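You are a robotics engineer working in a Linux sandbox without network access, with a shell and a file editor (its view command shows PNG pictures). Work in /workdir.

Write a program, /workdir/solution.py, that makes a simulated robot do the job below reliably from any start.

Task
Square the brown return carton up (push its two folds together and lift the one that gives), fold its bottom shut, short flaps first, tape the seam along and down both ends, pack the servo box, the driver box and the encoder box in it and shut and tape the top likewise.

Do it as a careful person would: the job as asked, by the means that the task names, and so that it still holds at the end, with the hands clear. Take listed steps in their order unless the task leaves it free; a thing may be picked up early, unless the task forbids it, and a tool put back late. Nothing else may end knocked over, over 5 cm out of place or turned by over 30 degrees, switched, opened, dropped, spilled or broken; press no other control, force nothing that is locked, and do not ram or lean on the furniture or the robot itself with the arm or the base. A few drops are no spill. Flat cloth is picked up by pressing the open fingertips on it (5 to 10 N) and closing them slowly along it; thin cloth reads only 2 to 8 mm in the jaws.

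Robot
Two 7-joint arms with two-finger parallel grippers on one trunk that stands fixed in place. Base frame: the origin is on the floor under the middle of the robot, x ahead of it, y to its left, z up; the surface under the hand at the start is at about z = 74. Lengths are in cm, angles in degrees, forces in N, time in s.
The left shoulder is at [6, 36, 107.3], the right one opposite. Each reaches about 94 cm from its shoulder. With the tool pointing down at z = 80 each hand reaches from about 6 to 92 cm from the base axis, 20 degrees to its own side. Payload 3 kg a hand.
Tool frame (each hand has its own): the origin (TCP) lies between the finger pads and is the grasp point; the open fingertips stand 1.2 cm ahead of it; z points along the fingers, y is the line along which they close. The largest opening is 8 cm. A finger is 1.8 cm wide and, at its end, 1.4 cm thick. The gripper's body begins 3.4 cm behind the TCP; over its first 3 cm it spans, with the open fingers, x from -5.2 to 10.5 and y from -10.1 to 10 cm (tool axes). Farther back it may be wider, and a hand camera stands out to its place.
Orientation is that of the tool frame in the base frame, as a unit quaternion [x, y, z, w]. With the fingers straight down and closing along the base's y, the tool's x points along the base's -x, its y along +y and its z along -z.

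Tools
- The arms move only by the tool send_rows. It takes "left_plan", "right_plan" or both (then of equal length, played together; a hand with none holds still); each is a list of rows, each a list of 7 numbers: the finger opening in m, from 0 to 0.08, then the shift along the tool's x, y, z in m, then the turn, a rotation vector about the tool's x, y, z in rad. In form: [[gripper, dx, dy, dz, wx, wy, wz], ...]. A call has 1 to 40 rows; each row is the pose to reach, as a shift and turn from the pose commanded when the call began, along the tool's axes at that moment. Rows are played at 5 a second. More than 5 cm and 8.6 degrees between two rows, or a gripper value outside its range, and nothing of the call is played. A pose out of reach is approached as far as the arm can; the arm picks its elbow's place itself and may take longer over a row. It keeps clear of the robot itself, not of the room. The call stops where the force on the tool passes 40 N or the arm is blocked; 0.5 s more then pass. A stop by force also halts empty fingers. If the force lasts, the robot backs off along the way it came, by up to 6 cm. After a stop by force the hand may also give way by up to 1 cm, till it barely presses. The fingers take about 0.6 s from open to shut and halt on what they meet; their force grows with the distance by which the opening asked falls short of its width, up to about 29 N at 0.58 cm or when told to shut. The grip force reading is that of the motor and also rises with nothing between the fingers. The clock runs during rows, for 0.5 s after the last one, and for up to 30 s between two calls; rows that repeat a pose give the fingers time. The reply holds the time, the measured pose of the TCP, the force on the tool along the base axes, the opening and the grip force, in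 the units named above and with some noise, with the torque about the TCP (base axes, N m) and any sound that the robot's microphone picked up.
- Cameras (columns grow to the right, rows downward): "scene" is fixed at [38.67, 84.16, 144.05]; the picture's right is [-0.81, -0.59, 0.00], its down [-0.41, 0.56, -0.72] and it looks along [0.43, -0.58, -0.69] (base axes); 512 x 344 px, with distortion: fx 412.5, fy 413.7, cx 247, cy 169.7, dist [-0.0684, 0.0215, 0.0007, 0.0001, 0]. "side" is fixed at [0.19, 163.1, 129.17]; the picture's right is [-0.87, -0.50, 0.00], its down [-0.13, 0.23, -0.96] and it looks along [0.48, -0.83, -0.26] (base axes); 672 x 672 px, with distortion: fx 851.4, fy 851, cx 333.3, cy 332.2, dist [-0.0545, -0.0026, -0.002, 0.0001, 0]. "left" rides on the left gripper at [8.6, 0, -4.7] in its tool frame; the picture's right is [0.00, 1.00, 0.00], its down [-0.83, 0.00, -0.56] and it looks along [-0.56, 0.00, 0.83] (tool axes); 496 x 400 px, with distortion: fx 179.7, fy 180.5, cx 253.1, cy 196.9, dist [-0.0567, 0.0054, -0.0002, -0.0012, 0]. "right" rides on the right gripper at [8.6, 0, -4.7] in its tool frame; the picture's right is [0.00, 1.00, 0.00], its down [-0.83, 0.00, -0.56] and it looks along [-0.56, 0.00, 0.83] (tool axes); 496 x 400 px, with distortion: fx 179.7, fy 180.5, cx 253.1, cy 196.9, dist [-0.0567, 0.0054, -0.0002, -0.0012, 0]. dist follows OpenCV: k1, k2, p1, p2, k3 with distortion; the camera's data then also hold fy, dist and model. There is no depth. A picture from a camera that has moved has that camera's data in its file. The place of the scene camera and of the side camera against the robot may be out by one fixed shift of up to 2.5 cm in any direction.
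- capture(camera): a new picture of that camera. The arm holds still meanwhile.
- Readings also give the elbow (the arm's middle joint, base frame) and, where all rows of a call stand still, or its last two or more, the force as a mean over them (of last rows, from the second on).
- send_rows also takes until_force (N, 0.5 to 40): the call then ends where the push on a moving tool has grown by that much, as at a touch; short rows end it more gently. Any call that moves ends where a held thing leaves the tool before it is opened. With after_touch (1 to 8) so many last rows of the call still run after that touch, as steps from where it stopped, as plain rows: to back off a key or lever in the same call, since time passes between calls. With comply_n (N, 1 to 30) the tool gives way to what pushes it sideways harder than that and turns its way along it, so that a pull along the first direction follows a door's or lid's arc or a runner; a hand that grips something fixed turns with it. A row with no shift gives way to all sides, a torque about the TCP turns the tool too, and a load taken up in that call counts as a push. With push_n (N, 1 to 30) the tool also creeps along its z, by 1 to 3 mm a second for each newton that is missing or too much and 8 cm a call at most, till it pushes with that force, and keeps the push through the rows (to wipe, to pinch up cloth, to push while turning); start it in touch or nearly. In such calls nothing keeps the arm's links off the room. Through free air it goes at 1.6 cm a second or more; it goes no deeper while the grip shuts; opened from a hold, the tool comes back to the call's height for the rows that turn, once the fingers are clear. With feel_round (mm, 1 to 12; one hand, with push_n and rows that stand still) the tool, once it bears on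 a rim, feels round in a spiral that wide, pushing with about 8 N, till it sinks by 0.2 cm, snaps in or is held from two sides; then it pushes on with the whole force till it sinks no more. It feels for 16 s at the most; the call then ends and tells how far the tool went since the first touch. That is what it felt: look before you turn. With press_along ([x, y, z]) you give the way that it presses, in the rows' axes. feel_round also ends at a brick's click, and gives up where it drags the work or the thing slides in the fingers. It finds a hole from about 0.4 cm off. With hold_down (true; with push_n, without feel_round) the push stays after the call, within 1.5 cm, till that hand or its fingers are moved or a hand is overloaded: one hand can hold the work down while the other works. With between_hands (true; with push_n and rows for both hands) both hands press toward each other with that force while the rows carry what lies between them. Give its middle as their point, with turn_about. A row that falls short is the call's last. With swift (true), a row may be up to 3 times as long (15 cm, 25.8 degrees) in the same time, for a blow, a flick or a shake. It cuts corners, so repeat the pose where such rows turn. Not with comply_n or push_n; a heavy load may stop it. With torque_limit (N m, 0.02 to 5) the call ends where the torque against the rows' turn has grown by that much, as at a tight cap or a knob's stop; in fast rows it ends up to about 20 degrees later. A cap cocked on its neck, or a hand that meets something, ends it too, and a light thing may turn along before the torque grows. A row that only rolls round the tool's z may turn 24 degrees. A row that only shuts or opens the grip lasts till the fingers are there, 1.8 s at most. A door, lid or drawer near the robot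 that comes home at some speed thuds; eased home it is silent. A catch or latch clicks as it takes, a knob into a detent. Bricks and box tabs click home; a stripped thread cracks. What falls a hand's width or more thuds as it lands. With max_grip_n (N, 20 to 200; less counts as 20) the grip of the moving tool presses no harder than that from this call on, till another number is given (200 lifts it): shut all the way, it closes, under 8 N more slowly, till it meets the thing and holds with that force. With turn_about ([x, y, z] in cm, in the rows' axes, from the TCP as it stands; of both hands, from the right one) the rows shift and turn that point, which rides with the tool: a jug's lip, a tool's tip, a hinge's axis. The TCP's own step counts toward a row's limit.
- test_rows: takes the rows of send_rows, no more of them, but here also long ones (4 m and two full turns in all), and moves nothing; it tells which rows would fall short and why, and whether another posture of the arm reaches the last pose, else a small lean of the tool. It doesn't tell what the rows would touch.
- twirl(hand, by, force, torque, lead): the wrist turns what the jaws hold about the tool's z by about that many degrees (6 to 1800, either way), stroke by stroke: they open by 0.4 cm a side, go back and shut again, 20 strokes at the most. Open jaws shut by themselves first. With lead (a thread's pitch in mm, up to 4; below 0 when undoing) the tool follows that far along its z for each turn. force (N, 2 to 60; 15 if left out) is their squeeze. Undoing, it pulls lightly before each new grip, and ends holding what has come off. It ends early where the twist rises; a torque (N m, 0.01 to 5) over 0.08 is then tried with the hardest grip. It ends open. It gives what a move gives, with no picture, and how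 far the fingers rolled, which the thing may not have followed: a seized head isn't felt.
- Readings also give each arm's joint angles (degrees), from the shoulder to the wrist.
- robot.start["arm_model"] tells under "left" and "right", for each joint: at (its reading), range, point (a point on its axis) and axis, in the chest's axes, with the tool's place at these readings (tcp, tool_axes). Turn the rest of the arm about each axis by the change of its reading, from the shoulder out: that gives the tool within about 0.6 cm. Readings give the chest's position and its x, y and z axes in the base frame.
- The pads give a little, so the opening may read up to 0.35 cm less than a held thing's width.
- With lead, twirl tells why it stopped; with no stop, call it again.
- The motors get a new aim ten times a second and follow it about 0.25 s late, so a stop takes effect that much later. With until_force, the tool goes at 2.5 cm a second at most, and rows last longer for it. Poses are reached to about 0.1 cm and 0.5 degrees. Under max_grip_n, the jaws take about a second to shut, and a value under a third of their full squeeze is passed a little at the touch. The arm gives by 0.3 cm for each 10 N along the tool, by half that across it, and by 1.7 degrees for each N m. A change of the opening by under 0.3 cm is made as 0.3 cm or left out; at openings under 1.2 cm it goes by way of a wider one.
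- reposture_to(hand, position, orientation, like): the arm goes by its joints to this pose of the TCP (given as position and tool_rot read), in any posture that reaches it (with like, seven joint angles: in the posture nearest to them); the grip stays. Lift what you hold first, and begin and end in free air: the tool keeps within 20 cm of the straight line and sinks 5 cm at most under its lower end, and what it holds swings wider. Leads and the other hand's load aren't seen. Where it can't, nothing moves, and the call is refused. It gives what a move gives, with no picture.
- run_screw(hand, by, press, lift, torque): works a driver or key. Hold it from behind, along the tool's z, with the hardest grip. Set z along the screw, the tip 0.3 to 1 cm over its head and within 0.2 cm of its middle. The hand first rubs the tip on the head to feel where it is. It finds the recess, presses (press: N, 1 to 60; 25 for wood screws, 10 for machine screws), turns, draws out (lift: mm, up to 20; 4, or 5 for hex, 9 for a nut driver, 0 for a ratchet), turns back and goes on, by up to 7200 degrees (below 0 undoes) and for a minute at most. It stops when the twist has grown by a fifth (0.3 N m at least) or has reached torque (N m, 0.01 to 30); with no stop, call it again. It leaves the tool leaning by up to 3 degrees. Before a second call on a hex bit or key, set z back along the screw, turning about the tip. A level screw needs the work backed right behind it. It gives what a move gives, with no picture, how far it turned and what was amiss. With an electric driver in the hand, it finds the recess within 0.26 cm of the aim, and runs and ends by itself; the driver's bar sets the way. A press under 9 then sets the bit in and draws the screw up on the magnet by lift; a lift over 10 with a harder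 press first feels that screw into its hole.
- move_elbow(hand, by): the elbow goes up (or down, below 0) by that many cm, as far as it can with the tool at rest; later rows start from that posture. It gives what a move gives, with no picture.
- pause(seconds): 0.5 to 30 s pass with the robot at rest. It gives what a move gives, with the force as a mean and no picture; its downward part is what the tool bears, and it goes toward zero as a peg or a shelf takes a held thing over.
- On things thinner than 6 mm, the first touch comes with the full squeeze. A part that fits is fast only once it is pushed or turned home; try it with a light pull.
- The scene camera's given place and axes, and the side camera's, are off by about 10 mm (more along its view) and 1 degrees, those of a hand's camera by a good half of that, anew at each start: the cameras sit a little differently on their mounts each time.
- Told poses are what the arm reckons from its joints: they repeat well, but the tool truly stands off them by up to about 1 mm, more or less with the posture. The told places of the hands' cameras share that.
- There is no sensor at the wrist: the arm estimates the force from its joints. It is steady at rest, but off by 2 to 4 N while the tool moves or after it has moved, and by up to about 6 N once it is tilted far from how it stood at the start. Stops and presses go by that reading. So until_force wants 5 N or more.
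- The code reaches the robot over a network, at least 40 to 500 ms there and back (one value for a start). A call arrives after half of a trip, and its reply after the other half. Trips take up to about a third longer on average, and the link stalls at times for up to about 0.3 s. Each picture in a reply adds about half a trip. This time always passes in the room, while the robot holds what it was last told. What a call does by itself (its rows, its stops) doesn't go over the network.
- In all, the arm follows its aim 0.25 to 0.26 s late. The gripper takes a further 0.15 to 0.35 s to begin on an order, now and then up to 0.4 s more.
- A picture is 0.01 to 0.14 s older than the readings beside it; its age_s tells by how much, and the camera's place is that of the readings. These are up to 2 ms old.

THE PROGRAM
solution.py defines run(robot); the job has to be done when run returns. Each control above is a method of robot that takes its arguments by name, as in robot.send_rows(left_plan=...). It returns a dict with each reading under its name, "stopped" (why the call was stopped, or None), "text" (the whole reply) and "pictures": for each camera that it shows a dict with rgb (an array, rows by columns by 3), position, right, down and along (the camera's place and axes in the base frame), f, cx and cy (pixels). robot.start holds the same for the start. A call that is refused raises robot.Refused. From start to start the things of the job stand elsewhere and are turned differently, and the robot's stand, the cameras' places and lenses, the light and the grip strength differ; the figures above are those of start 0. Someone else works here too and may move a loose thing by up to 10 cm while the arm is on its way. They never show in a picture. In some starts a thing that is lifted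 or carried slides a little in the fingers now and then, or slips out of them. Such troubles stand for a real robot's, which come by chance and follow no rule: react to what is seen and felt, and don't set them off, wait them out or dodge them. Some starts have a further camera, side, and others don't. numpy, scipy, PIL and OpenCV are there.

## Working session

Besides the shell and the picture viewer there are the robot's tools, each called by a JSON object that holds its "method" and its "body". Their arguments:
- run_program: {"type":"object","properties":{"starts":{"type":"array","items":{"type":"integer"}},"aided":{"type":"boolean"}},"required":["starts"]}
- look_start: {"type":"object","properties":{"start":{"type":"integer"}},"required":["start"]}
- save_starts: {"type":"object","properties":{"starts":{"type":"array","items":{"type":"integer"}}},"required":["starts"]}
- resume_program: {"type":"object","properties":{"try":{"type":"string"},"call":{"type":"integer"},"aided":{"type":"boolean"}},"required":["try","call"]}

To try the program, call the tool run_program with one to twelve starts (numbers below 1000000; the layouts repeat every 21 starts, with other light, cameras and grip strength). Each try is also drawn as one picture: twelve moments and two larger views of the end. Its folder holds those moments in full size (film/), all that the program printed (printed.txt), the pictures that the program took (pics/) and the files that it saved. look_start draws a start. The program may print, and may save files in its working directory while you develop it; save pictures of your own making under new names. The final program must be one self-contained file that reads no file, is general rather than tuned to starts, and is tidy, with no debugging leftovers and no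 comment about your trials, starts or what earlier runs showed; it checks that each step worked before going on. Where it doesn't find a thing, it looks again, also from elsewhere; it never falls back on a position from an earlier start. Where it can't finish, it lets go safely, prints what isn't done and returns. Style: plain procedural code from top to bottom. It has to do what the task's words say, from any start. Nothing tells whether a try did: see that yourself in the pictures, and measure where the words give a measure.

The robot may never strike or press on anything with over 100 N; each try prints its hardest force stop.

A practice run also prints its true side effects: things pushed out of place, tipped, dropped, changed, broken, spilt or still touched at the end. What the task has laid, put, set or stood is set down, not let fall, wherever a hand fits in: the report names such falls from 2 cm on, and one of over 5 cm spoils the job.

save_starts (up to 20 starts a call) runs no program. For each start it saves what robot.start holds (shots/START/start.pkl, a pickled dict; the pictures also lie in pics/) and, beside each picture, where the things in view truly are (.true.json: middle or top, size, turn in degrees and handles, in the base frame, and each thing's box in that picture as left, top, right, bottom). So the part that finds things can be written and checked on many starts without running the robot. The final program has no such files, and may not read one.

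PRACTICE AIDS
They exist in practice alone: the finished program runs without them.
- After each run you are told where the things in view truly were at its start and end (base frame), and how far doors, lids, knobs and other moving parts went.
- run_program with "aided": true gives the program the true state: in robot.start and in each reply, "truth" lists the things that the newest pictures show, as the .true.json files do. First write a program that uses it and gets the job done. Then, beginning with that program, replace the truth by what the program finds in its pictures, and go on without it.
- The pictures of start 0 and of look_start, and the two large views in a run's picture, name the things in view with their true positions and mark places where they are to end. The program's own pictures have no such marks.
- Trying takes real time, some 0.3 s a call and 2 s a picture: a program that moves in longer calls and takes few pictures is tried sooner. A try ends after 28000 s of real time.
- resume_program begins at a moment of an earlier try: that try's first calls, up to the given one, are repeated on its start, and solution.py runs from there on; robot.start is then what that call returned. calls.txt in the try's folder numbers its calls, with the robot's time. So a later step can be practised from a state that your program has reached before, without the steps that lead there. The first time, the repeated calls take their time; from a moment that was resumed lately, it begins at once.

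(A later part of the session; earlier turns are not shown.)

```bash
cd /workdir && sed -n 1,330p src/c_job.py
```

```text
# ------------------------------------------------------------------ the boxes

def box_axes(camera_yaw, raise_camera, roll=0.0):
    """Tool axes with the camera toward that yaw and raised, then rolled about the camera's heading."""
    side = heading(camera_yaw)
    return turned(side, roll) @ leaning(-side, raise_camera, side)


def box_grip(hand, box, height, tilts):
    """The first grip across the box, among those tilts, that the hand reaches, or None."""
    yaws = sorted((box.yaw, box.yaw + 180), key=lambda yaw: abs(wrapped(yaw - 180 + 45 * SIDE[hand])))
    for raise_camera, roll in tilts:
        for yaw in yaws:
            pose = tips_at(at_height(box.centre, height), box_axes(yaw, raise_camera, roll))
            if within_reach(hand, pose) and within_reach(hand, shifted(pose, 8 * Z)):
                return SimpleNamespace(pose=pose, yaw=yaw, raise_camera=raise_camera)
    return None


def pick_up(hand, name, pose, width):
    """Comes down with open jaws to that pose and shuts them on a thing of that width."""
    now.opening[hand] = min(width + (2.8 if name == GUN else 2.2), 8.0)
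    travel(hand, shifted(pose, 5 * Z), pose[0][2] + 10)
    if move(hand, pose, step=0.5, until_force=12):
        raise Trouble('the fingers came down on the ' + name)
    if abs(set_jaws(hand, 0.0, max_grip=200 if name == GUN else 20) - width) > 0.5:
        set_jaws(hand, width + 2.2)
        raise Trouble('the jaws missed the ' + name)
    now.held[hand] = SimpleNamespace(name=name, pose=pose, width=width)


def release(hand, gap):
    set_jaws(hand, now.held.pop(hand).width + gap)


def put_down(hand, pose, height):
    """Carries what the hand holds to that pose, lifted by that height, and leaves it there."""
    name = now.held[hand].name
    move(hand, *over_the_top(hand, shifted(pose, 1.2 * Z), pose[0][2] + height), step=2.5, turn=5)
    move(hand, pose, step=0.4, until_force=14)
    release(hand, 2.2)
    move(hand, shifted(now.pose[hand], 8 * Z))
    now.seen[name] = thing_at(pose[0] + 4 * (name == GUN) * X, 0.0)


def shift_box(name, box):
    """Sets a box down beside the work, its length pointing away from the robot."""
    hand = hand_for(box.centre)
    height = TABLE + max(1.5, BOXES[name][2] - 2.2)
    tilts = sorted(((up, roll) for up in (0, 10, 20, 30, -10) for roll in (0, 8, -8, 16, -16)),
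                   key=lambda tilt: abs(tilt[0]) + 2 * abs(tilt[1]))
    grip = box_grip(hand, box, height, tilts)
    if grip is None:
        raise Trouble('the %s is out of reach' % name)
    axes = box_axes(0 if abs(wrapped(grip.yaw)) < 90 else 180, grip.raise_camera)
    pick_up(hand, name, grip.pose, BOXES[name][1])
    put_down(hand, tips_at(at_height(free_place(hand, name, box), height + 0.1), axes), 5.0)


def free_place(hand, name, box):
    """The nearest place beside the work that is clear of the other boxes."""
    if hand == 'right':
        return np.array([now.site[0] - 3, -18.5, 0.0])
    places = [np.array([now.site[0] + x, y, 0.0]) for x in (-1, 6, 13) for y in range(58, 78, 3)]
    others = [now.seen[other].centre for other in BOXES if other != name and other in now.seen]
    places = [place for place in places if all(np.linalg.norm(place - other) > 11.5 for other in others)]
    return min(places, key=lambda place: np.linalg.norm(place - box.centre) + 3 * place[0])


def in_the_way(name, box):
    length, width, _ = BOXES[name]
    half_x = (length * abs(cos(box.yaw)) + width * abs(sin(box.yaw))) / 2
    half_y = (length * abs(sin(box.yaw)) + width * abs(cos(box.yaw))) / 2
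    beside = box.centre[1] - SITE_Y
    if beside < 0:
        return beside + half_y > -33.0
    return beside - half_y < (30.0 if box.centre[0] - half_x < now.site[0] + 13 else 22.0)


def move_aside(name):
    if name in now.seen and not in_the_way(name, now.seen[name]):
        return
    box = find(name)
    if in_the_way(name, box):
        shift_box(name, box)
        if in_the_way(name, find(name)):
            raise Trouble('the %s is still in the way' % name)
    rest(hand_for(box.centre))


# Along the carton from its middle, the hand's roll, and the fingertips' height over the carton's floor.
PACKING = {'servo box': (5.3, 22, 3.7), 'driver box': (-5.7, -16, 3.1), 'encoder box': (-0.9, -3, 3.75)}


def in_carton(name, hand, carton, place):
    """How that box lies on the carton's floor near that place."""
    views = [look_down(hand, carton.centre, back, 27, bearing) for back, bearing in ((4, -45 * SIDE[hand]), (8, 0))]
    lid = shape_of(name, FLOOR - 0.1)()
    lid[0][0, 2] += lid[0][3, 2] - 0.02
    lid[0][3, 2] = 0.02
    guesses = search(views, lambda: lid, np.r_[place[:2], carton.yaw + 90], 3.0, np.r_[-10:11:5, 170:191:5])
    score, fit = best_fit(views, lambda: lid, guesses, [2, 2, 10])
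    return thing_at(fit, fit[2], score=score)


def pack(name):
    """Lowers a box into the carton, lying across it, until the hand's body is nearly on the rim."""
    along, roll, height = PACKING[name]
    carton = look_at_carton('top', SPREAD)
    rest_both()
    for _ in range(2):
        box = find(name)
        hand = hand_for(box.centre)
        grip = box_grip(hand, box, TABLE + BOXES[name][2] - 1.05, [(9, 0)])
        if grip:
            break
        shift_box(name, box)
    else:
        raise Trouble('the %s is out of reach' % name)
    pick_up(hand, name, grip.pose, BOXES[name][1])
    down = tips_at(at_height(carton.centre + along * carton.along + 0.4 * carton.across, FLOOR + height),
                   box_axes(yaw_of(carton.across), 9, roll))
    above = at_height(down[0], RIM['top'] + 10), down[1]
    move(hand, shifted(grip.pose, Z), step=0.5)
    move(hand, (at_height(grip.pose[0], above[0][2]), grip.pose[1]), above, step=3, turn=6)
    move(hand, down, step=0.5, until_force=9)
    if now.pose[hand][0][2] > down[0][2] + 1.2:
        raise Trouble('the %s did not go into the carton' % name)
    release(hand, 0.6)
    move(hand, shifted(now.pose[hand], 2 * Z - down[1][:, 2]), step=0.6)
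    move(hand, shifted(now.pose[hand], 12 * Z), step=2)
    now.seen.pop(name)
    box = in_carton(name, hand, carton, down[0])
    rest(hand)


# ------------------------------------------------------------------ the tape gun

GUN_GRIP = np.array([-4.3, -1.8, 0.0])    # in the gun's frame: x to its head, z up while it lies
GUN_ROLLER = np.array([14.15, -5.15, 0.0])
GUN_HEIGHT = TABLE + 2.9
GUN_IN_HAND = turned(Y, 17.5) @ DOWN    # the gun's weight swings its handle up against the camera


def gun_grip(gun):
    axes = turned(Z, gun.yaw)
    return at_height(gun.centre + axes @ GUN_GRIP, GUN_HEIGHT), axes @ leaning(-X, 16.5, -X)


def take_gun():
    gun = find(GUN)
    pick_up('right', GUN, gun_grip(gun), 2.25)
    now.gun_home = now.gun_home or gun
    move('right', shifted(now.pose['right'], 2.5 * Z), step=0.5)


def lay_gun(place):
    put_down('right', gun_grip(place), 2.5)
    gun = find(GUN)
    rest('right')
    if np.linalg.norm(gun.centre - place.centre) > 2.5 or abs(wrapped(gun.yaw - place.yaw)) > 12:
        raise Trouble('the tape gun does not lie where it should')


def gun_park():
    return thing_at([now.site[0] + 17, -7.5], 0.0)


def park_gun():
    take_gun()
    lay_gun(gun_park())


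def roller_at(point, seam, slope):
    """The right hand's pose with the gun's roller there and its handle sloping from upright toward seam."""
    head = -Z * cos(slope) - seam * sin(slope)
    back = -seam * cos(slope) + Z * sin(slope)
    gun_axes = np.column_stack([head, back, np.cross(head, back)])
    return point - gun_axes @ (GUN_ROLLER - GUN_GRIP), gun_axes @ GUN_IN_HAND.T


# ------------------------------------------------------------------ squaring and turning the carton

def drag_flat():
    """Slides the flat carton to the site, with its bottom flaps toward the robot."""
    for _ in range(8):
        flat = find(FLAT)
        turn = wrapped(-90 - flat.yaw)
        if abs(turn) < 4 and np.linalg.norm(flat.centre - now.site) < 1.5:
            return flat
        end = DOWN if turn > -100 else turned(Z, 180) @ DOWN
        start = turned(Z, -turn) @ end
        travel('left', tips_at(at_height(flat.centre, TABLE + 2.8), start), TABLE + 14)
        if not move('left', tips_at(at_height(flat.centre, TABLE), start), until_force=6):
            raise Trouble('the flat carton was not felt')
        height = now.pose['left'][0][2] - 0.4
        on_the_way = [(at_height(now.site, height), start)] if abs(turn) > 40 else []
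        move('left', (at_height(flat.centre, height), start), *on_the_way, (at_height(now.site, height), end),
             step=1.5, turn=4)
        move('left', shifted(now.pose['left'], 12 * Z))
        now.seen[FLAT] = thing_at(now.site, -90.0)
    raise Trouble('the flat carton would not slide to its place')


def on_folds(corner, e, angle, gap, end_on):
    """Both hands at the folds of the tube when it is opened by that angle, with that gap at each.

    corner is the right hinge of the wall on the table, and e points to the right along that wall.
    The right fingers bear on their fold with their sides, or end on.
    """
    tip_up = np.interp(angle, [85, 100, 135], [0, 8, 22])
    to_left = LENGTH * (Z * sin(tip_up) - e * cos(tip_up))
    to_right = WIDTH * (e * cos(angle - tip_up) + Z * sin(angle - tip_up))
    line = unit(to_right - to_left)
    left_axes = leaning(-e, np.interp(angle, [10, 50, 75, 100, 135], [6, 20, 26, 42, 62]), -e)
    left = corner + to_left + np.interp(angle, [30, 90], [0, 0.8]) * (1 - tip_up / 22) * Z
    left += FINGER_WIDTH / 2 * left_axes[:, 0] - gap * (e if angle < 50 else line)
    right = corner + to_right + (0.2 * line if end_on else FINGER_WIDTH / 2 * e - 0.6 * Z) + gap * line
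    return tips_at(left, left_axes), tips_at(right, leaning(e, 60 if end_on else 2, -e))


def feel_table(hand, pose):
    """Touches the table under that pose; tells how much higher it lies than reckoned."""
    lowest = (pose[0] + TIP * pose[1][:, 2])[2] - FINGER_WIDTH / 2 * abs(pose[1][2, 0])
    touching = shifted(pose, (TABLE - lowest) * Z)
    move(hand, shifted(touching, 0.5 * Z), step=1.5)
    touched = move(hand, shifted(touching, -0.6 * Z), step=0.07, until_force=6)
    error = measured(hand)[0][2] - touching[0][2]
    move(hand, shifted(touching, (error + 0.3) * Z))
    if not touched or abs(error) > 0.45:
        raise Trouble('the table was not felt beside the fold')
    return error


def push_folds(centre, e, opened, most, least):
    """Pushes the folds together until the tube is open by most, and follows them back to least."""
    def hands(angle, gap):
        slid = WIDTH * (cos(opened) - cos(np.clip(angle, opened, max(opened, 60))))
        return [shifted(pose, error * Z) for pose, error in zip(on_folds(corner + slid * e, e, angle, gap, end_on), errors)]

    def sweep(start, end):
        move_both(*[hands(angle, np.interp(angle, [10, 40, 90], [-0.7, -0.6, -0.3]))
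                    for angle in np.linspace(start, end, int(abs(end - start) / 3) + 2)[1:]])

    corner = at_height(centre, TABLE + BOARD) + e * (LENGTH - WIDTH * cos(opened)) / 2
    end_on, errors = opened > 15, [0.0, 0.0]
    rest_both()
    now.opening.update(left=4.0, right=4.0)
    travel_both(both_shifted(hands(opened, 1.8), 5 * Z), TABLE + 16 + WIDTH * sin(opened))
    errors = [feel_table(hand, pose) if hand == 'left' or opened < 4 else 0.0
              for hand, pose in zip(HANDS, hands(opened, 1.8))]
    move_both(hands(opened, 1.2), step=0.3 + end_on)
    free = force('right') - force('left')
    move_both(hands(opened, -0.5), hands(opened + 6, -0.7), step=0.2)
    if not end_on and (force('right') - force('left') - free) @ e / 2 < 4:
        raise Trouble('the folds were not felt')
    now.seen.pop(FLAT, None)
    sweep(opened + 6, most)
    sweep(most, least)
    left, right = hands(least - 16, 2.5)
    move_both((shifted(left, 2 * Z), shifted(right, 3 * Z)), step=1)


def square_up():
    """Lifts the fold that gives, then bends the creases past square so that the tube stays open."""
    if FLAT in now.seen:
        flat = drag_flat()
        push_folds(flat.centre, flat.along, 2, 66, 30)
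    for _ in range(4):
        tube = check_carton('open')
        opened = 90 + tube.shear
        if opened > 74:
            return
        now.carton = None
        push_folds(tube.centre, -tube.along, opened, *((135, 86) if opened > 15 else (66, 30)))
    raise Trouble('the carton sprang back')


def roll_over(carton, start, end, rolls, lean=8.0, opening=4.0, lift=5.0):
    """Holds the carton between both hands at its short walls and rolls it a quarter turn away from the robot.

    start and end are the places of the middle between the hands before and after; it ends square to the robot.
    """
    def hands(middle, half, roll):
        along = heading(np.interp(roll, rolls, [carton.yaw, 90]))
        return [tips_at(middle + out * (half + FINGER_WIDTH / 2 * sin(lean)),
                        turned(along, roll) @ leaning(out, 90 - lean, Z)) for out in (along, -along)]

    half = LENGTH / 2 + BOARD
    now.opening.update(left=opening, right=opening)
    travel_both(hands(start + 12 * Z, half + 3.5, rolls[0]))
    move_both(hands(start, half + 2.5, rolls[0]), step=3)
    move_both(hands(start, half + 0.8, rolls[0]), step=0.6)
    before = force('left') - force('right')
    for squeeze in np.arange(0.1, 1.4, 0.2):
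        move_both(hands(start, half - squeeze, rolls[0]), step=0.4)
        if (force('left') - force('right') - before) @ carton.along / 2 > 7:
            break
    else:
        raise Trouble('the carton was not felt between the hands')
    move_both(*[hands(start + (end + Z - start) * k + Z * lift * sin(180 * k) ** 0.6, half - squeeze,
                      np.interp(k, [0.05, 0.9], rolls)) for k in np.linspace(0, 1, 25)[1:]])
    move_both(hands(end, half - squeeze, rolls[1]), step=0.3)
    move_both(hands(end, half + 2.5, rolls[1]), step=0.7)
    move_both(hands(end + 14 * Z, half + 4, rolls[1]))


def stand_bottom_up():
    tube = look_at_carton('open')
    roll_over(tube, at_height(tube.centre, TABLE + 10), at_height(now.site + 2.63 * X, TABLE + 11.6), (-45, 45))
    check_carton('bottom', UNFOLDED)


def lay_on_wall():
    carton = look_at_carton('bottom', SHUT)
    roll_over(carton, at_height(carton.centre - 2.6 * carton.across, TABLE + 11.6), at_height(now.site, TABLE + 10),
              (-45, 45))
    check_carton('half shut')


def stand_upright():
    carton = look_at_carton('half shut')
    roll_over(carton, at_height(carton.centre - 1.6 * carton.across, TABLE + 10.9),
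              at_height(now.site + 3.5 * X, TABLE + 6.9), (-78, 12), lean=14, opening=2.5, lift=3.5)
    check_carton('top', UNFOLDED)


# ------------------------------------------------------------------ the flaps
```

```bash
cd /workdir && sed -n 330,650p src/c_job.py
```

```text
def on_flap(hinge, out, fold, lean, radius, camera_side, faces=(-FINGER_WIDTH / 2, FINGER_WIDTH / 2), board=BOARD):
    """The pose in which a finger bears from the side out on a flap that is folded in by that angle.

    faces tells how far the finger's outer and inner face lie inward of the tool's axis.
    """
    up_flap, off_flap = Z * cos(fold) - out * sin(fold), out * cos(fold) + Z * sin(fold)
    up_finger, inward = Z * cos(lean) + out * sin(lean), Z * sin(lean) - out * cos(lean)
    outer, inner = faces
    if fold < -lean:
        tips = FLAP * up_flap - (FLAP - radius) * up_finger - inner * inward
    elif fold < 90 - lean:
        tips = radius * up_flap - inner * inward
    else:
        tips = (radius - inner + outer) * up_flap - outer * inward
    return tips_at(hinge + board * off_flap + tips, leaning(out, lean, camera_side))


def arc(start, end):
    return np.linspace(start, end, int(abs(end - start) / 6) + 2)


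def fold_short_flaps(carton, most):
    """Bends both short flaps in past square, each with the inner finger of an open hand."""
    flaps = hinges(carton, carton.state, short=True)
    start = min(*carton.folds[:2], 10) - 8

    def hands(fold, gap=0.0):
        return [shifted(on_flap(hinge, out, fold, np.interp(fold, [120, 170], [20, 3]),
                                np.interp(fold, [-30, 0], [5.2, 4.4]), -carton.across,
                                faces=(4.0, 4.0 + FINGER_THICKNESS)), gap * out) for hinge, out in flaps]

    now.opening.update(left=8.0, right=8.0)
    travel_both(hands(start, 1.5))
    move_both(*[hands(fold) for fold in arc(start, most)], step=1)
    move_both(*[hands(fold) for fold in arc(most, 50)], step=1.5)
    move_both(both_shifted(hands(50), 8 * Z))


def on_long_flap(hand, carton, end, fold, gap=0.0):
    hinge, out = hinges(carton, end, short=False)[HANDS.index(hand)]
    lean = np.interp(fold, [20, 80], [5, 22]) if hand == 'left' else np.interp(fold, [0, 60], [42, 52])
    return shifted(on_flap(hinge, out, fold, lean, np.interp(fold, [20, 80], [5.2, 4.2]), out), gap * out)


def fold_long_flaps_together(carton):
    def hands(fold, gap=0.0):
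        return [on_long_flap(hand, carton, 'bottom', fold, gap) for hand in HANDS]

    now.opening.update(left=8.0, right=8.0)
    travel_both(hands(0, 1.8))
    move_both(*[hands(fold) for fold in arc(0, 45)], step=0.8)
    move_both(*[hands(fold) for fold in arc(45, 92)], step=0.8)
    move_both(*[hands(fold) for fold in arc(92, 30)], step=1.5)
    move_both(both_shifted(hands(30), 6 * Z))


def fold_long_flaps_in_turn(carton):
    """The left hand holds both short flaps down while the right folds the near flap; then the far one."""
    far, near = np.minimum(carton.folds[2:], 10) - 8
    hold = tips_at(at_height(carton.centre + 4.3 * carton.across, RIM['top']), tool_axes(-Z, carton.across))
    now.opening.update(left=8.0, right=8.0)
    travel_both([shifted(hold, 7 * Z), on_long_flap('right', carton, 'top', near, 1.5)], RIM['top'] + 12)
    move('left', hold, step=0.8)
    move('right', *[on_long_flap('right', carton, 'top', fold) for fold in arc(near, 92)], step=1)
    move('left', shifted(hold, 3 * Z), step=1.5)
    travel('left', on_long_flap('left', carton, 'top', far, 1.5), RIM['top'] + 9)
    move('left', *[on_long_flap('left', carton, 'top', fold) for fold in arc(far, 92)], step=1)
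    move_both(*[[on_long_flap(hand, carton, 'top', fold) for hand in HANDS] for fold in arc(92, 25)], step=1.5)
    move_both(both_shifted([now.pose[hand] for hand in HANDS], 6 * Z))


def shut_bottom():
    carton = look_at_carton('bottom', UNFOLDED)
    if max(carton.folds[2:]) < 20:
        fold_short_flaps(carton, 170)
        carton = find_carton('bottom', (92, 92, 0, 0))
        if min(carton.folds[:2]) < 78:
            raise Trouble('the short flaps did not stay down')
    fold_long_flaps_together(carton)
    check_folds('bottom', FOLDED, 20)


def shut_top():
    carton = look_at_carton('top', SPREAD)
    if max(carton.folds[2:]) < 15:
        fold_short_flaps(carton, 140)
        carton = find_carton('top', (58, 58, *SPREAD[2:]))
        if min(carton.folds[:2]) < 48:
            raise Trouble('the short flaps did not stay in')
    fold_long_flaps_in_turn(carton)
    check_folds('top', FOLDED, 15)


def check_folds(end, folds, least):
    if min(check_carton(end, folds).folds[2:]) < least:
        raise Trouble('the long flaps did not stay in')


def inside_flap(hinge, out, spread, lean=18):
    """The pose in which the fingers bear from inside on a flap that is spread by that angle."""
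    return on_flap(hinge, -out, spread, -np.interp(spread, [20, 110], [lean, 0]),
                   np.interp(spread, [20, 100], [5.3, 4.4]), out, board=0.0)


def spread_short_flaps(carton):
    def hands(spread):
        return [inside_flap(hinge, out, spread) for hinge, out in hinges(carton, 'top', short=True)]

    now.opening.update(left=8.0, right=8.0)
    travel_both(hands(-10), RIM['top'] + 11)
    move_both(*[hands(spread) for spread in arc(-10, 138)], step=1)
    move_both(*[hands(spread) for spread in arc(138, 55)], step=1.5)
    move_both(both_shifted(hands(55), 8 * Z))


def spread_long_flaps(carton):
    def hands(spread):
        return [inside_flap(hinge + 4.5 * SIDE[hand] * carton.along, out, spread, 18 if hand == 'left' else 32)
                for hand, (hinge, out) in zip(HANDS, hinges(carton, 'top', short=False))]

    rest_both()
    for hand, pose in zip(HANDS, hands(-10)):
        travel(hand, pose, RIM['top'] + 11)
    move_both(*[hands(spread) for spread in arc(-10, 108)], step=1)
    move_both(*[hands(spread) for spread in arc(108, 30)], step=1.5)
    move_both(both_shifted(hands(30), 7 * Z))


def open_top():
    """Bends the top flaps outward, so that a hand gets down to the rim."""
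    carton = look_at_carton('top', UNFOLDED)
    if max(carton.folds[:2]) > -40:
        spread_short_flaps(carton)
        carton = find_carton('top', (*SPREAD[:2], 0, 0))
    if max(carton.folds[2:]) > -35:
        spread_long_flaps(carton)
    if max(check_carton('top', SPREAD).folds) > -35:
        raise Trouble('the top flaps did not stay open')


# ------------------------------------------------------------------ taping

TAPE_YAW = 170.0
GUN_WAIT = np.array([66.0, -24.0, 104.0])


def end_hold(carton, height):
    """The left hand's open fingers on both long flaps, near one end of the seam."""
    return tips_at(at_height(carton.centre + 7 * carton.along, height), leaning(carton.along, 30, carton.along))


def side_hold(carton, height, aside):
    """The left hand's fingers that far beside the seam."""
    return tips_at(at_height(carton.centre + aside * carton.across - 1.5 * carton.along, height),
                   leaning(carton.across, 40, carton.across))


def press_flaps(carton, height):
    now.opening['left'] = 8.0
    travel('left', end_hold(carton, height + 5.5), height + 9)
    move('left', end_hold(carton, height), step=0.6)


def lift_off():
    move('left', shifted(now.pose['left'], 6 * Z), step=1.2)


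def slide_carton(carton, height, *places):
    """Presses on the long flaps and slides the carton through those places, each a centre and a yaw."""
    press_flaps(carton, height)
    poses = []
    for centre, yaw in places:
        count = int(max(math.dist(centre, carton.centre), abs(yaw - carton.yaw) / 4)) + 1
        steps = np.linspace([*carton.centre, carton.yaw], [*centre, yaw], count + 1)[1:]
        poses += [end_hold(thing_at(step[:3], step[3]), height) for step in steps]
        carton = thing_at(centre, yaw)
    move('left', *poses)
    lift_off()


def run_tape(carton, top):
    """Rolls the tape up the far wall, along the seam and down the near wall, and tears it off."""
    wall = LENGTH / 2 + BOARD + 1.1
    at = np.array([-wall - 3.0, 5.0, 20.0, 0.0])    # along the seam, over the top, slope, beside the seam

    def pose(x, z, slope, aside):
        yaw = np.interp(x, [-9, 9], [min(carton.yaw, 164), max(carton.yaw, 176)])
        return roller_at(at_height(carton.centre + x * carton.along + aside * carton.across, top + z),
                         heading(yaw), slope)

    def roll(*goals, step=0.7):
        poses = []
        for goal in goals:
            goal = np.r_[goal, at[len(goal):]]
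            count = int(max(math.dist(at[:2], goal[:2]) / step, abs(goal[2] - at[2]) / 5)) + 1
            poses += [pose(*point) for point in np.linspace(at, goal, count + 1)[1:]]
            at[:] = goal
        move('right', *poses)

    def lay(points, inward):
        """Presses along the points; where no tape is heard to unroll, again, deeper or to one side."""
        points = np.array([(*point, at[3]) for point in points])
        inward, aside = np.array([*inward, 0, 0]), np.array([0, 0, 0, 1])
        for i in range(len(points) - 1):
            for change in (0, 0.35 * inward, 0.35 * inward + 1.2 * aside, 0.35 * inward - 1.2 * aside):
                start, end = points[i:i + 2] + change
                if not np.allclose(at, start):
                    roll(at - (1.2 if i or np.any(change) else 0) * inward, start - 1.2 * inward, step=1.2)
                now.heard.clear()
                roll(start, end)
                if 'rip' in now.heard:
                    points += change
                    break

    move('right', pose(*at), step=3, turn=6)
    roll((-wall - 2.0, 0.0, -5), (-wall - 1.2, -6.3, -5), step=1.5)
    lay([(-wall + 1.6, z, -5) for z in (-6.3, -3.5, -0.6)], (1, 0))
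    roll((-wall + 0.5, -0.3, -5), (-wall + 0.4, 1.0, -5), (-wall + 0.7, 2.1, 0), (-9.5, 2.1, 5))
    lay([(x, 0.85, 7) for x in (-9.5, -6.5, -3.5)], (0, -1))
    hold = side_hold(carton, top, 5.7)
    move('left', shifted(now.pose['left'], 3 * Z + carton.along), step=1.5)
    move('left', shifted(now.pose['left'], 3 * Z + 10 * carton.across), shifted(hold, 4 * Z + 2 * carton.across),
         shifted(hold, 1.2 * Z))
    move('left', hold, step=0.3)
    lay([(x, at[1], slope) for x, slope in ((-3.5, 7), (1.0, 10), (5.5, 10), (10.0, 10))], (0, -1))
    roll((11.3, 1.8, 15), (wall + 0.9, 1.2, 58), (wall + 0.9, -1.3, 84), step=1)
    move('left', side_hold(carton, top + 1.2, 5.7), side_hold(carton, top + 1.2, 0.5), step=1.2)
    move('left', side_hold(carton, top - 0.1, 0.5), step=0.3)
    lay([(wall - 0.65, z, slope) for z, slope in ((-1.3, 84), (-4.0, 88), (-7.0, 88))], (-1, 0))
    roll((wall + 2, -6.5, 88), (wall + 2, 0.0, 70), (wall + 1, 5.0, 50), step=1.5)
    lift_off()
    rest('left')
    roll((4.0, 6.0, 25), step=3)


def bare_spots(carton):
    """The places along the seam and down both end walls where the pictures show no orange tape."""
    top, wall = RIM[carton.state] + BOARD, LENGTH / 2 + BOARD
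    places = [(x, top, Z) for x in np.arange(-9, 10, 2)]
    places += [(side * wall, top - down, side * carton.along) for side in (-1, 1) for down in (1.3, 3.2)]
    bare, values = [], []
    for x, height, facing in places:
        point = at_height(carton.centre + x * carton.along, height)
        view = max(carton.views, key=lambda view: unit(view.eye - point) @ facing)
        yellow = colours_at(view, point + np.array([-5.5, -0.5, 0.5, 5.5])[:, None] * carton.across)[:, 2]
        values.append(yellow)
        if not min(yellow[1:3]) > min(yellow[[0, 3]]) + 0.15:
            bare.append(point)
    now.debug = np.array(values).T
    return bare


def tape_seam(end, last_y):
    """Slides the carton to where the gun reaches both ends, tapes it and slides it back to that y."""
    top = RIM[end] + BOARD / 2
    bench, back = np.array([max(now.site[0], 66.0), -2.0, 0.0]), np.array([now.site[0], last_y, 0.0])
    carton = look_at_carton(end, FOLDED)
    rest('left')
    take_gun()
    waiting = GUN_WAIT, now.pose['right'][1]
    move('right', waiting, step=2.5)
    for _ in range(4):
        slide_carton(carton, top + 0.3, (bench, TAPE_YAW))
        carton = find_carton(end, FOLDED, bench, TAPE_YAW - 6)
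        if np.linalg.norm(carton.centre - bench) < 2.5 and abs(carton.yaw - TAPE_YAW) < 9:
            break
    else:
        raise Trouble('the carton would not slide to where it is taped')
    press_flaps(carton, top + 0.2)
    run_tape(carton, top)
    move('right', waiting, step=3, turn=6)
    carton = find_carton(end, SHUT, carton.centre, carton.yaw)
    for _ in range(4):
        slide_carton(carton, top + 0.05, (back, carton.yaw), (back, 85.0))
        carton = find_carton(end, SHUT, back, 100.0)
        if np.linalg.norm(carton.centre - back) < 4 and carton.yaw < 112:
            break
    else:
        raise Trouble('the carton would not slide back')
    rest('left')
    lay_gun(gun_park() if end == 'bottom' else now.gun_home)
    if bare_spots(check_carton(end, SHUT, carton.centre, carton.yaw)):
        print('bare')


# ------------------------------------------------------------------ the job

def let_go():
    """Puts back what a hand still holds and brings both hands up and out of the way."""
    for hand in HANDS:
        if hand in now.held and now.readings[hand + '_opening'] < 1:
            del now.held[hand]
        if hand not in now.held:
            rest(hand)
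    for hand, held in list(now.held.items()):
        put_down(hand, held.pose, 24.0)
        rest(hand)


def steps():
    return [
        ('finding the table and the things', find_table),
        *[('moving the %s aside' % name, partial(move_aside, name)) for name in BOXES],
        ('laying the tape gun ready', park_gun),
        ('squaring the carton up', square_up),
        ('standing it bottom up', stand_bottom_up),
        ('folding its bottom shut', shut_bottom),
        ('taping its bottom', partial(tape_seam, 'bottom', SITE_Y)),
        ('laying it on its wall', lay_on_wall),
        ('standing it upright', stand_upright),
        ('opening its top', open_top),
        *[('packing the ' + name, partial(pack, name)) for name in BOXES],
        ('folding its top shut', shut_top),
        ('taping its top', lambda: tape_seam('top', max(SITE_Y, now.gun_home.centre[1] + 22))),
    ]
```

```bash
cd /workdir && cat dev/aid.py dev/drv.py dev/go dev/gx dev/sm dev/lg dev/vis.py; ls; ls runs 2>/dev/null | tail
```

```text
# ================= dev harness =================
import sys, pickle, os
np.set_printoptions(precision=2, suppress=True, linewidth=170)
DEV = SimpleNamespace(n=0, truth={}, quiet=False, log=open('log.txt', 'w', buffering=1), k=0, seen={})
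def log(*a): print(*a, file=DEV.log)
def T(name):
    return DEV.truth.get(name) or DEV.truth.get('brown return carton ' + name)
def cstate():
    out = []
    for t in now.readings.get('truth') or []:
        n = t['name']
        if n == 'brown return carton': out.insert(0, 'C%s_y%.0f_t%s' % (','.join('%.1f' % v for v in t['centre']), t['yaw'], t.get('tilt')))
        elif n.startswith('brown') and 'now' in t and abs(t['now']) > 1.5 and 'back wall' not in n and 'right wall' not in n:
            out.append('%s=%.0f' % (''.join(w[0] for w in n.split()[3:5]), t['now']))
    moved = []
    for t in now.readings.get('truth') or []:
        n = t['name']
        if n == 'red tape gun' and now.readings['right_opening'] < 2.4 and t.get('handles'):
            p, R = measured('right'); c = R.T @ (np.array(t['centre']) - p); hd = R.T @ (np.array(t['handles'][0]) - p)
            u = unit(c - hd - [0, 1.8, 0]); moved.append('sw%.1f,%.1f' % (math.degrees(math.atan2(u[2], -u[0])), c @ u - 4.3))
        elif not n.startswith('brown'):
            v = (tuple(t['centre']), t['yaw'], t.get('tilt'))
            if DEV.seen.setdefault(n, v) != v: moved.append('[%s_%s_y%.0f_t%s]' % (n[:5], ','.join('%.1f' % x for x in v[0]), v[1], v[2])); DEV.seen[n] = v
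    return ' '.join(out[:1] + sorted(out[1:]) + moved)
_take = take
def take(reply):
    h0 = len(now.heard); _take(reply); DEV.n += 1
    for t in reply.get('truth') or []: DEV.truth[t['name']] = t
    f = sys._getframe(1); names = []
    while f and f.f_code.co_name != 'run':
        if f.f_code.co_name not in ('follow', 'move', 'move_both', 'travel', 'travel_both', 'take', 'photo', '_photo', 'set_jaws'): names.append('%s:%d' % (f.f_code.co_name, f.f_lineno))
        f = f.f_back
    r = now.readings
    if 'left_position' in reply and not DEV.quiet:
        f1 = lambda v: ','.join('%.1f' % x for x in v)
        fm = lambda v: ','.join('%.0f' % x for x in v)
        arms = ''
        for h in HANDS:
            v = np.r_[r[h + '_position'], np.array(r[h + '_force']) / 20, r[h + '_opening']]
            if np.abs(v - DEV.seen.get(h, 0)).max() > 0.15 or ''.join(names).startswith('raise_elbow'): arms += '%s%s F%s%s ' % (h[0].upper(), f1(r[h + '_position']), fm(r[h + '_force']), (' o%.2f' % v[6] if v[6] < 7.8 else '') + (' q%s' % fm(r[h + '_joint angles'][:3]) if abs(r[h + '_joint angles'][2]) > 20 else '')); DEV.seen[h] = v
        cs = cstate().split(' '); new = [w for w in cs if w not in DEV.seen.get('cs', [])]; DEV.seen['cs'] = cs
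        log('%d %s %s| %s %s %s' % (DEV.n, names[0] if names else '', arms, ' '.join(new), ' '.join(now.heard[h0:]), reply['stopped'] or ''))
        extra = [l for l in reply['text'].splitlines() if l.strip() and not l.startswith(('left_', 'right_', 'time', 'chest', 'heard', 'left joints', 'right joints', 'taken', 'stops so far')) and l != reply['stopped']]
        if extra and not reply['stopped']: log('   >>', ' / '.join(extra)[:260])
        for h in HANDS:
            q = r[h + '_joint angles']
            if abs(q[4]) > 160 or q[5] < -29 or q[6] > 115 or q[6] < -205 or q[3] < 32 or abs(q[1]) > 95 or abs(q[0]) > 160 or abs(q[2]) > 160: log('   limit?', h, q)
    return reply
_photo, _find, _find_carton, _fit_carton, _bare = photo, find, find_carton, fit_carton, bare_spots
def photo(hand):
    r = take(now.robot.capture(camera=hand)); pic = r['pictures'][hand]; f = sys._getframe(1); tag = 'x'
    while f:
        n = f.f_code.co_name
        if n == 'survey': tag = 'survey'; break
        if n == 'find' and 'name' in f.f_locals: tag = f.f_locals['name'].split()[0]; break
        if n == 'carton_views': tag = f.f_locals['state'].split()[0]; break
        if n == 'in_carton': tag = 'inside'; break
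        f = f.f_back
    DEV.k += 1
    pickle.dump(dict(pic=pic, tag=tag, cam=hand, truth=dict(DEV.truth), fresh=[t['name'] for t in r.get('truth') or []], pose={h: measured(h) for h in HANDS}, call=DEV.n, edge=now.edge, mount=dict(now.mount)), open('look_%03d_%s_%s.pkl' % (DEV.k, tag, hand), 'wb'))
    return picture(hand, pic)
def find(name):
    x = _find(name); t = T({GUN: 'red tape gun', FLAT: 'brown return carton'}.get(name, name)); err = ''
    if t: err = 'err %s %.1f' % ((x.centre - t['centre'] - 7 * (name == FLAT) * heading(t['yaw']))[:2], wrapped(x.yaw - t['yaw'], 180 if name in BOXES else 360))
    log('   found', name, x.centre[:2], '%.0f s%.2f' % (x.yaw, x.score), err)
    return x
def true_carton(state):
    t = T('brown return carton'); yaw = 90 + wrapped(t['yaw'] - 90, 180)
    if yaw < 30: yaw += 180
    c = np.array(t['centre']); ac = np.cross(heading(yaw), Z)
    if state == 'bottom': c = c + 7.18 * ac
    if state == 'top': c = c - 7.18 * ac
    if T('left wall'): c = c - heading(t['yaw']) * 7 * sin(T('left wall')['now'] - 90)
    return thing_at(c, yaw)
def fit_carton(views, state, expected, folds, reach):
    x = _fit_carton(views, state, expected, folds, reach); err = ''
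    pickle.dump(dict(state=state, expected=(expected.centre, expected.yaw), folds=folds, reach=reach, looks=(DEV.k - 1, DEV.k)), open('fit_%03d.pkl' % DEV.k, 'wb'))
    if T('brown return carton'):
        t = true_carton(state); err = 'err %s %.1f' % ((x.centre - t.centre)[:2], x.yaw - t.yaw)
        if state in RIM: err += ' true %s' % [round((T('%s %s flap' % (n, state)) or {'now': 999})['now']) for n in ('left', 'right', *(('back', 'front') if state == 'bottom' else ('front', 'back')))]
    log('   carton', state, x.centre[:2], '%.0f sh%.0f s%.2f' % (x.yaw, x.shear, x.score), x.folds.round().astype(int), err)
    return x
_in_carton = in_carton
def in_carton(name, *a):
    x = _in_carton(name, *a); t = T(name)
    log('   found inside', name, x.centre[:2], '%.0f s%.2f' % (x.yaw, x.score), t and ((x.centre - t['centre'])[:2], t['centre'][2], t['yaw'], t.get('tilt'))); return x
def bare_spots(carton):
    b = _bare(carton); log('   bare', len(b), '\n', now.debug); return b
def begin(robot):
    now.robot = robot; now.readings.update(robot.start)
    for h in HANDS:
        now.pose[h] = measured(h); o = robot.start[h + '_opening']; now.opening[h] = 8.0 if o > 7.8 else o; now.mount[h] = np.zeros(6)
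    for t in robot.start.get('truth') or []: DEV.truth[t['name']] = t
def mark(i, s):
    log('####', i, s, 't=%.0f' % now.readings['time'])
    keep = {k: getattr(now, k) for k in ('held', 'mount', 'seen', 'edge', 'site', 'gun_home')}
    pickle.dump((DEV.n, keep), open('state_%02d.pkl' % i, 'wb'))
def tst(hand, *poses):
    place, axes = now.pose[hand]
    rows = [[0.08, *map(float, axes.T @ (p[0] - place) / 100), *map(float, Rotation.from_matrix(axes.T @ p[1]).as_rotvec())] for p in poses]
    return now.robot.test_rows(**{hand + '_plan': rows})['text'].replace('\n', ' / ')[:170]
def run(robot):
    begin(robot)
    if STATE:
        import base64; DEV.n, keep = pickle.loads(base64.b64decode(STATE)); vars(now).update(keep)
    job = steps()
    try:
        for i in range(FROM, min(TO + 1, len(job))):
            for attempt in range(TRIES):
                try:
                    job[i][1](); mark(i + 1, job[i][0]); break
                except Trouble as e:
                    print('TROUBLE', i, DEV.n, str(e)[:120]); log('TROUBLE', e)
                    if attempt + 1 < TRIES: let_go()
            else: break
    except Exception as e:
        import traceback; log(traceback.format_exc()); print('CRASH', i, repr(e)[:150])
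#!/usr/bin/env python3
"""go FROM TO [run] [tries]: builds the stage driver; with a run, its state before step FROM"""
import sys, glob, base64, pickle, ast
a = sys.argv[1:]; st = ''
if len(a) > 2 and a[2] != '-':
    raw = open(glob.glob('/workdir/runs/%s*/state_%02d.pkl' % (a[2], int(a[0])))[0], 'rb').read(); st = base64.b64encode(raw).decode(); print('resume at call', pickle.loads(raw)[0])
s = ''.join(open(f).read() for f in sorted(glob.glob('/workdir/src/*.py')) + ['/workdir/dev/aid.py', '/workdir/dev/drv.py'])
s += 'FROM, TO, TRIES, STATE = %s, %s, %s, %r\n' % (a[0], a[1], a[3] if len(a) > 3 else 1, st)
ast.parse(s); open('/workdir/solution.py', 'w').write(s)
#!/bin/sh
# gx STEP RUN file.py : resume state before STEP of RUN and run experiment(robot) from file
/workdir/dev/go $1 $1 $2 >/tmp/gx.txt; cat /tmp/gx.txt
cat $3 >> /workdir/solution.py
cat >> /workdir/solution.py <<'EOT'
def steps(): return [('experiment', experiment)] * 20
EOT
#!/usr/bin/env python3
"""sm RUNPREFIX: short summary of the logs"""
import sys, glob, re
for d in sorted(glob.glob('/workdir/runs/%s*' % sys.argv[1])):
    try: L = open(d + '/log.txt').read().splitlines()
    except OSError: continue
    last = [l for l in L if l.startswith('####')]; out = []
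    step = 0; low = {}
    for i, l in enumerate(L):
        if l.startswith('####'): step = int(l.split()[1])
        if l.startswith('TROUBLE'): out.append('  T@%d call %s: %s' % (step, [x for x in L[:i] if x[:1].isdigit()][-1].split()[0], l[8:110]))
        if l.startswith('Traceback'): out.append('  CRASH ' + ' | '.join(L[i:][-5:])[:300])
        m = re.match(r'\s+(found inside|found|carton) ([a-z]+).* s(-?\d\.\d+)', l)
        if m:
            k = ('in' if 'inside' in l else '') + m.group(2)[:3]; low[k] = min(low.get(k, 1), float(m.group(3)))
            e = re.search(r'err \[\s*(\S+)\s+(\S+?)\s*\] (\S+)', l)
            if e and (max(abs(float(e.group(1))), abs(float(e.group(2)))) > 0.6 or abs(float(e.group(3))) > 3.5): out.append('  E@%d' % step + l[:130])
        if re.match(r'\s+bare [1-9]', l): out.append('  B@%d' % step + l)
        if re.search(r'thud|crack|crunch|tear', l): out.append('  S@%d ' % step + l[:20] + ' ' + l[-60:])
    print(d.split('/')[-1], last[-1][5:] if last else '-', ' '.join('%s%.0f' % (k, 100 * v) for k, v in low.items())); 
    for o in out[:10]: print(o)
#!/bin/sh
# lg [n] : tail of the newest log
d=$(ls -d /workdir/runs/* | tail -1); [ -n "$2" ] && d=$(ls -d /workdir/runs/$2*)
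sed -e 's/<<lambda>:[0-9]*//' -e 's/stopped in row \([0-9]*\) (\([a-z]*\) hand): the force on the tool changed.*/touch@\1/' -e 's/:[0-9]*<[a-z_]*:/:/' $d/log.txt | cut -c1-${W:-190} | tail -${1:-20}
import types, glob, pickle, time, sys, numpy as np, cv2, os
from scipy.spatial.transform import Rotation as Rot
S = types.ModuleType('S'); sys.modules['S']=S
exec(compile(''.join(open(f).read() for f in sorted(glob.glob('/workdir/src/*.py'))),'/workdir/view/all.py','exec'), S.__dict__)
open('/workdir/view/all.py','w').write(''.join(open(f).read() for f in sorted(glob.glob('/workdir/src/*.py'))))
np.set_printoptions(precision=2, suppress=True, linewidth=170)
S.now.mount.update(left=np.zeros(6), right=np.zeros(6))
def load(f):
    d = pickle.load(open(f, 'rb')); h = d['cam']; p, R = d['pose'][h]
    S.now.readings[h + '_position'] = p; S.now.readings[h + '_tool_rot'] = Rot.from_matrix(R).as_quat()
    v = S.picture(h, d['pic']); v.truth = d['truth']; v.tag = d['tag']; v.file = f; v.pic = d['pic']; v.fresh = d['fresh']; return v
def looks(run, pat='*'): return [load(f) for f in sorted(glob.glob('%s/look_*_%s.pkl' % (run, pat)))]
def calib(run):
    c = '/workdir/dev/mounts.pkl'; M = pickle.load(open(c, 'rb')) if os.path.exists(c) else {}
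    k = run.split('start')[-1]
    if k not in M:
        for h in S.HANDS: S.calibrate(looks(run, 'survey_' + h)[:6])
        M[k] = dict(S.now.mount); pickle.dump(M, open(c, 'wb'))
    S.now.mount.update(M[k])
def draw(view, pts, sc=2, col=(0,255,255), im=None):
    if im is None: im = cv2.resize(np.clip(255*(np.maximum(view.rgb,0)/255)**0.75,0,255).astype(np.uint8), None, fx=sc, fy=sc, interpolation=cv2.INTER_CUBIC)
    for z in S.pixels(view, pts).ravel(): cv2.circle(im, (int(((z.real+.5)*sc-.5)*8), int(((z.imag+.5)*sc-.5)*8)), 6, col, -1, cv2.LINE_AA, 3)
    return im
def montage(f, ims, cols):
    ims = list(ims)
    while len(ims) % cols: ims.append(ims[0] * 0)
    cv2.imwrite(f, np.vstack([np.hstack(ims[i:i + cols]) for i in range(0, len(ims), cols)])[..., ::-1])
dev
pics
runs
shots
solution.py
src
start0
view
058_start0
058_start1
058_start20
058_start3
058_start4
058_start5
059_start5
060_start5
061_start5
062_start3
```

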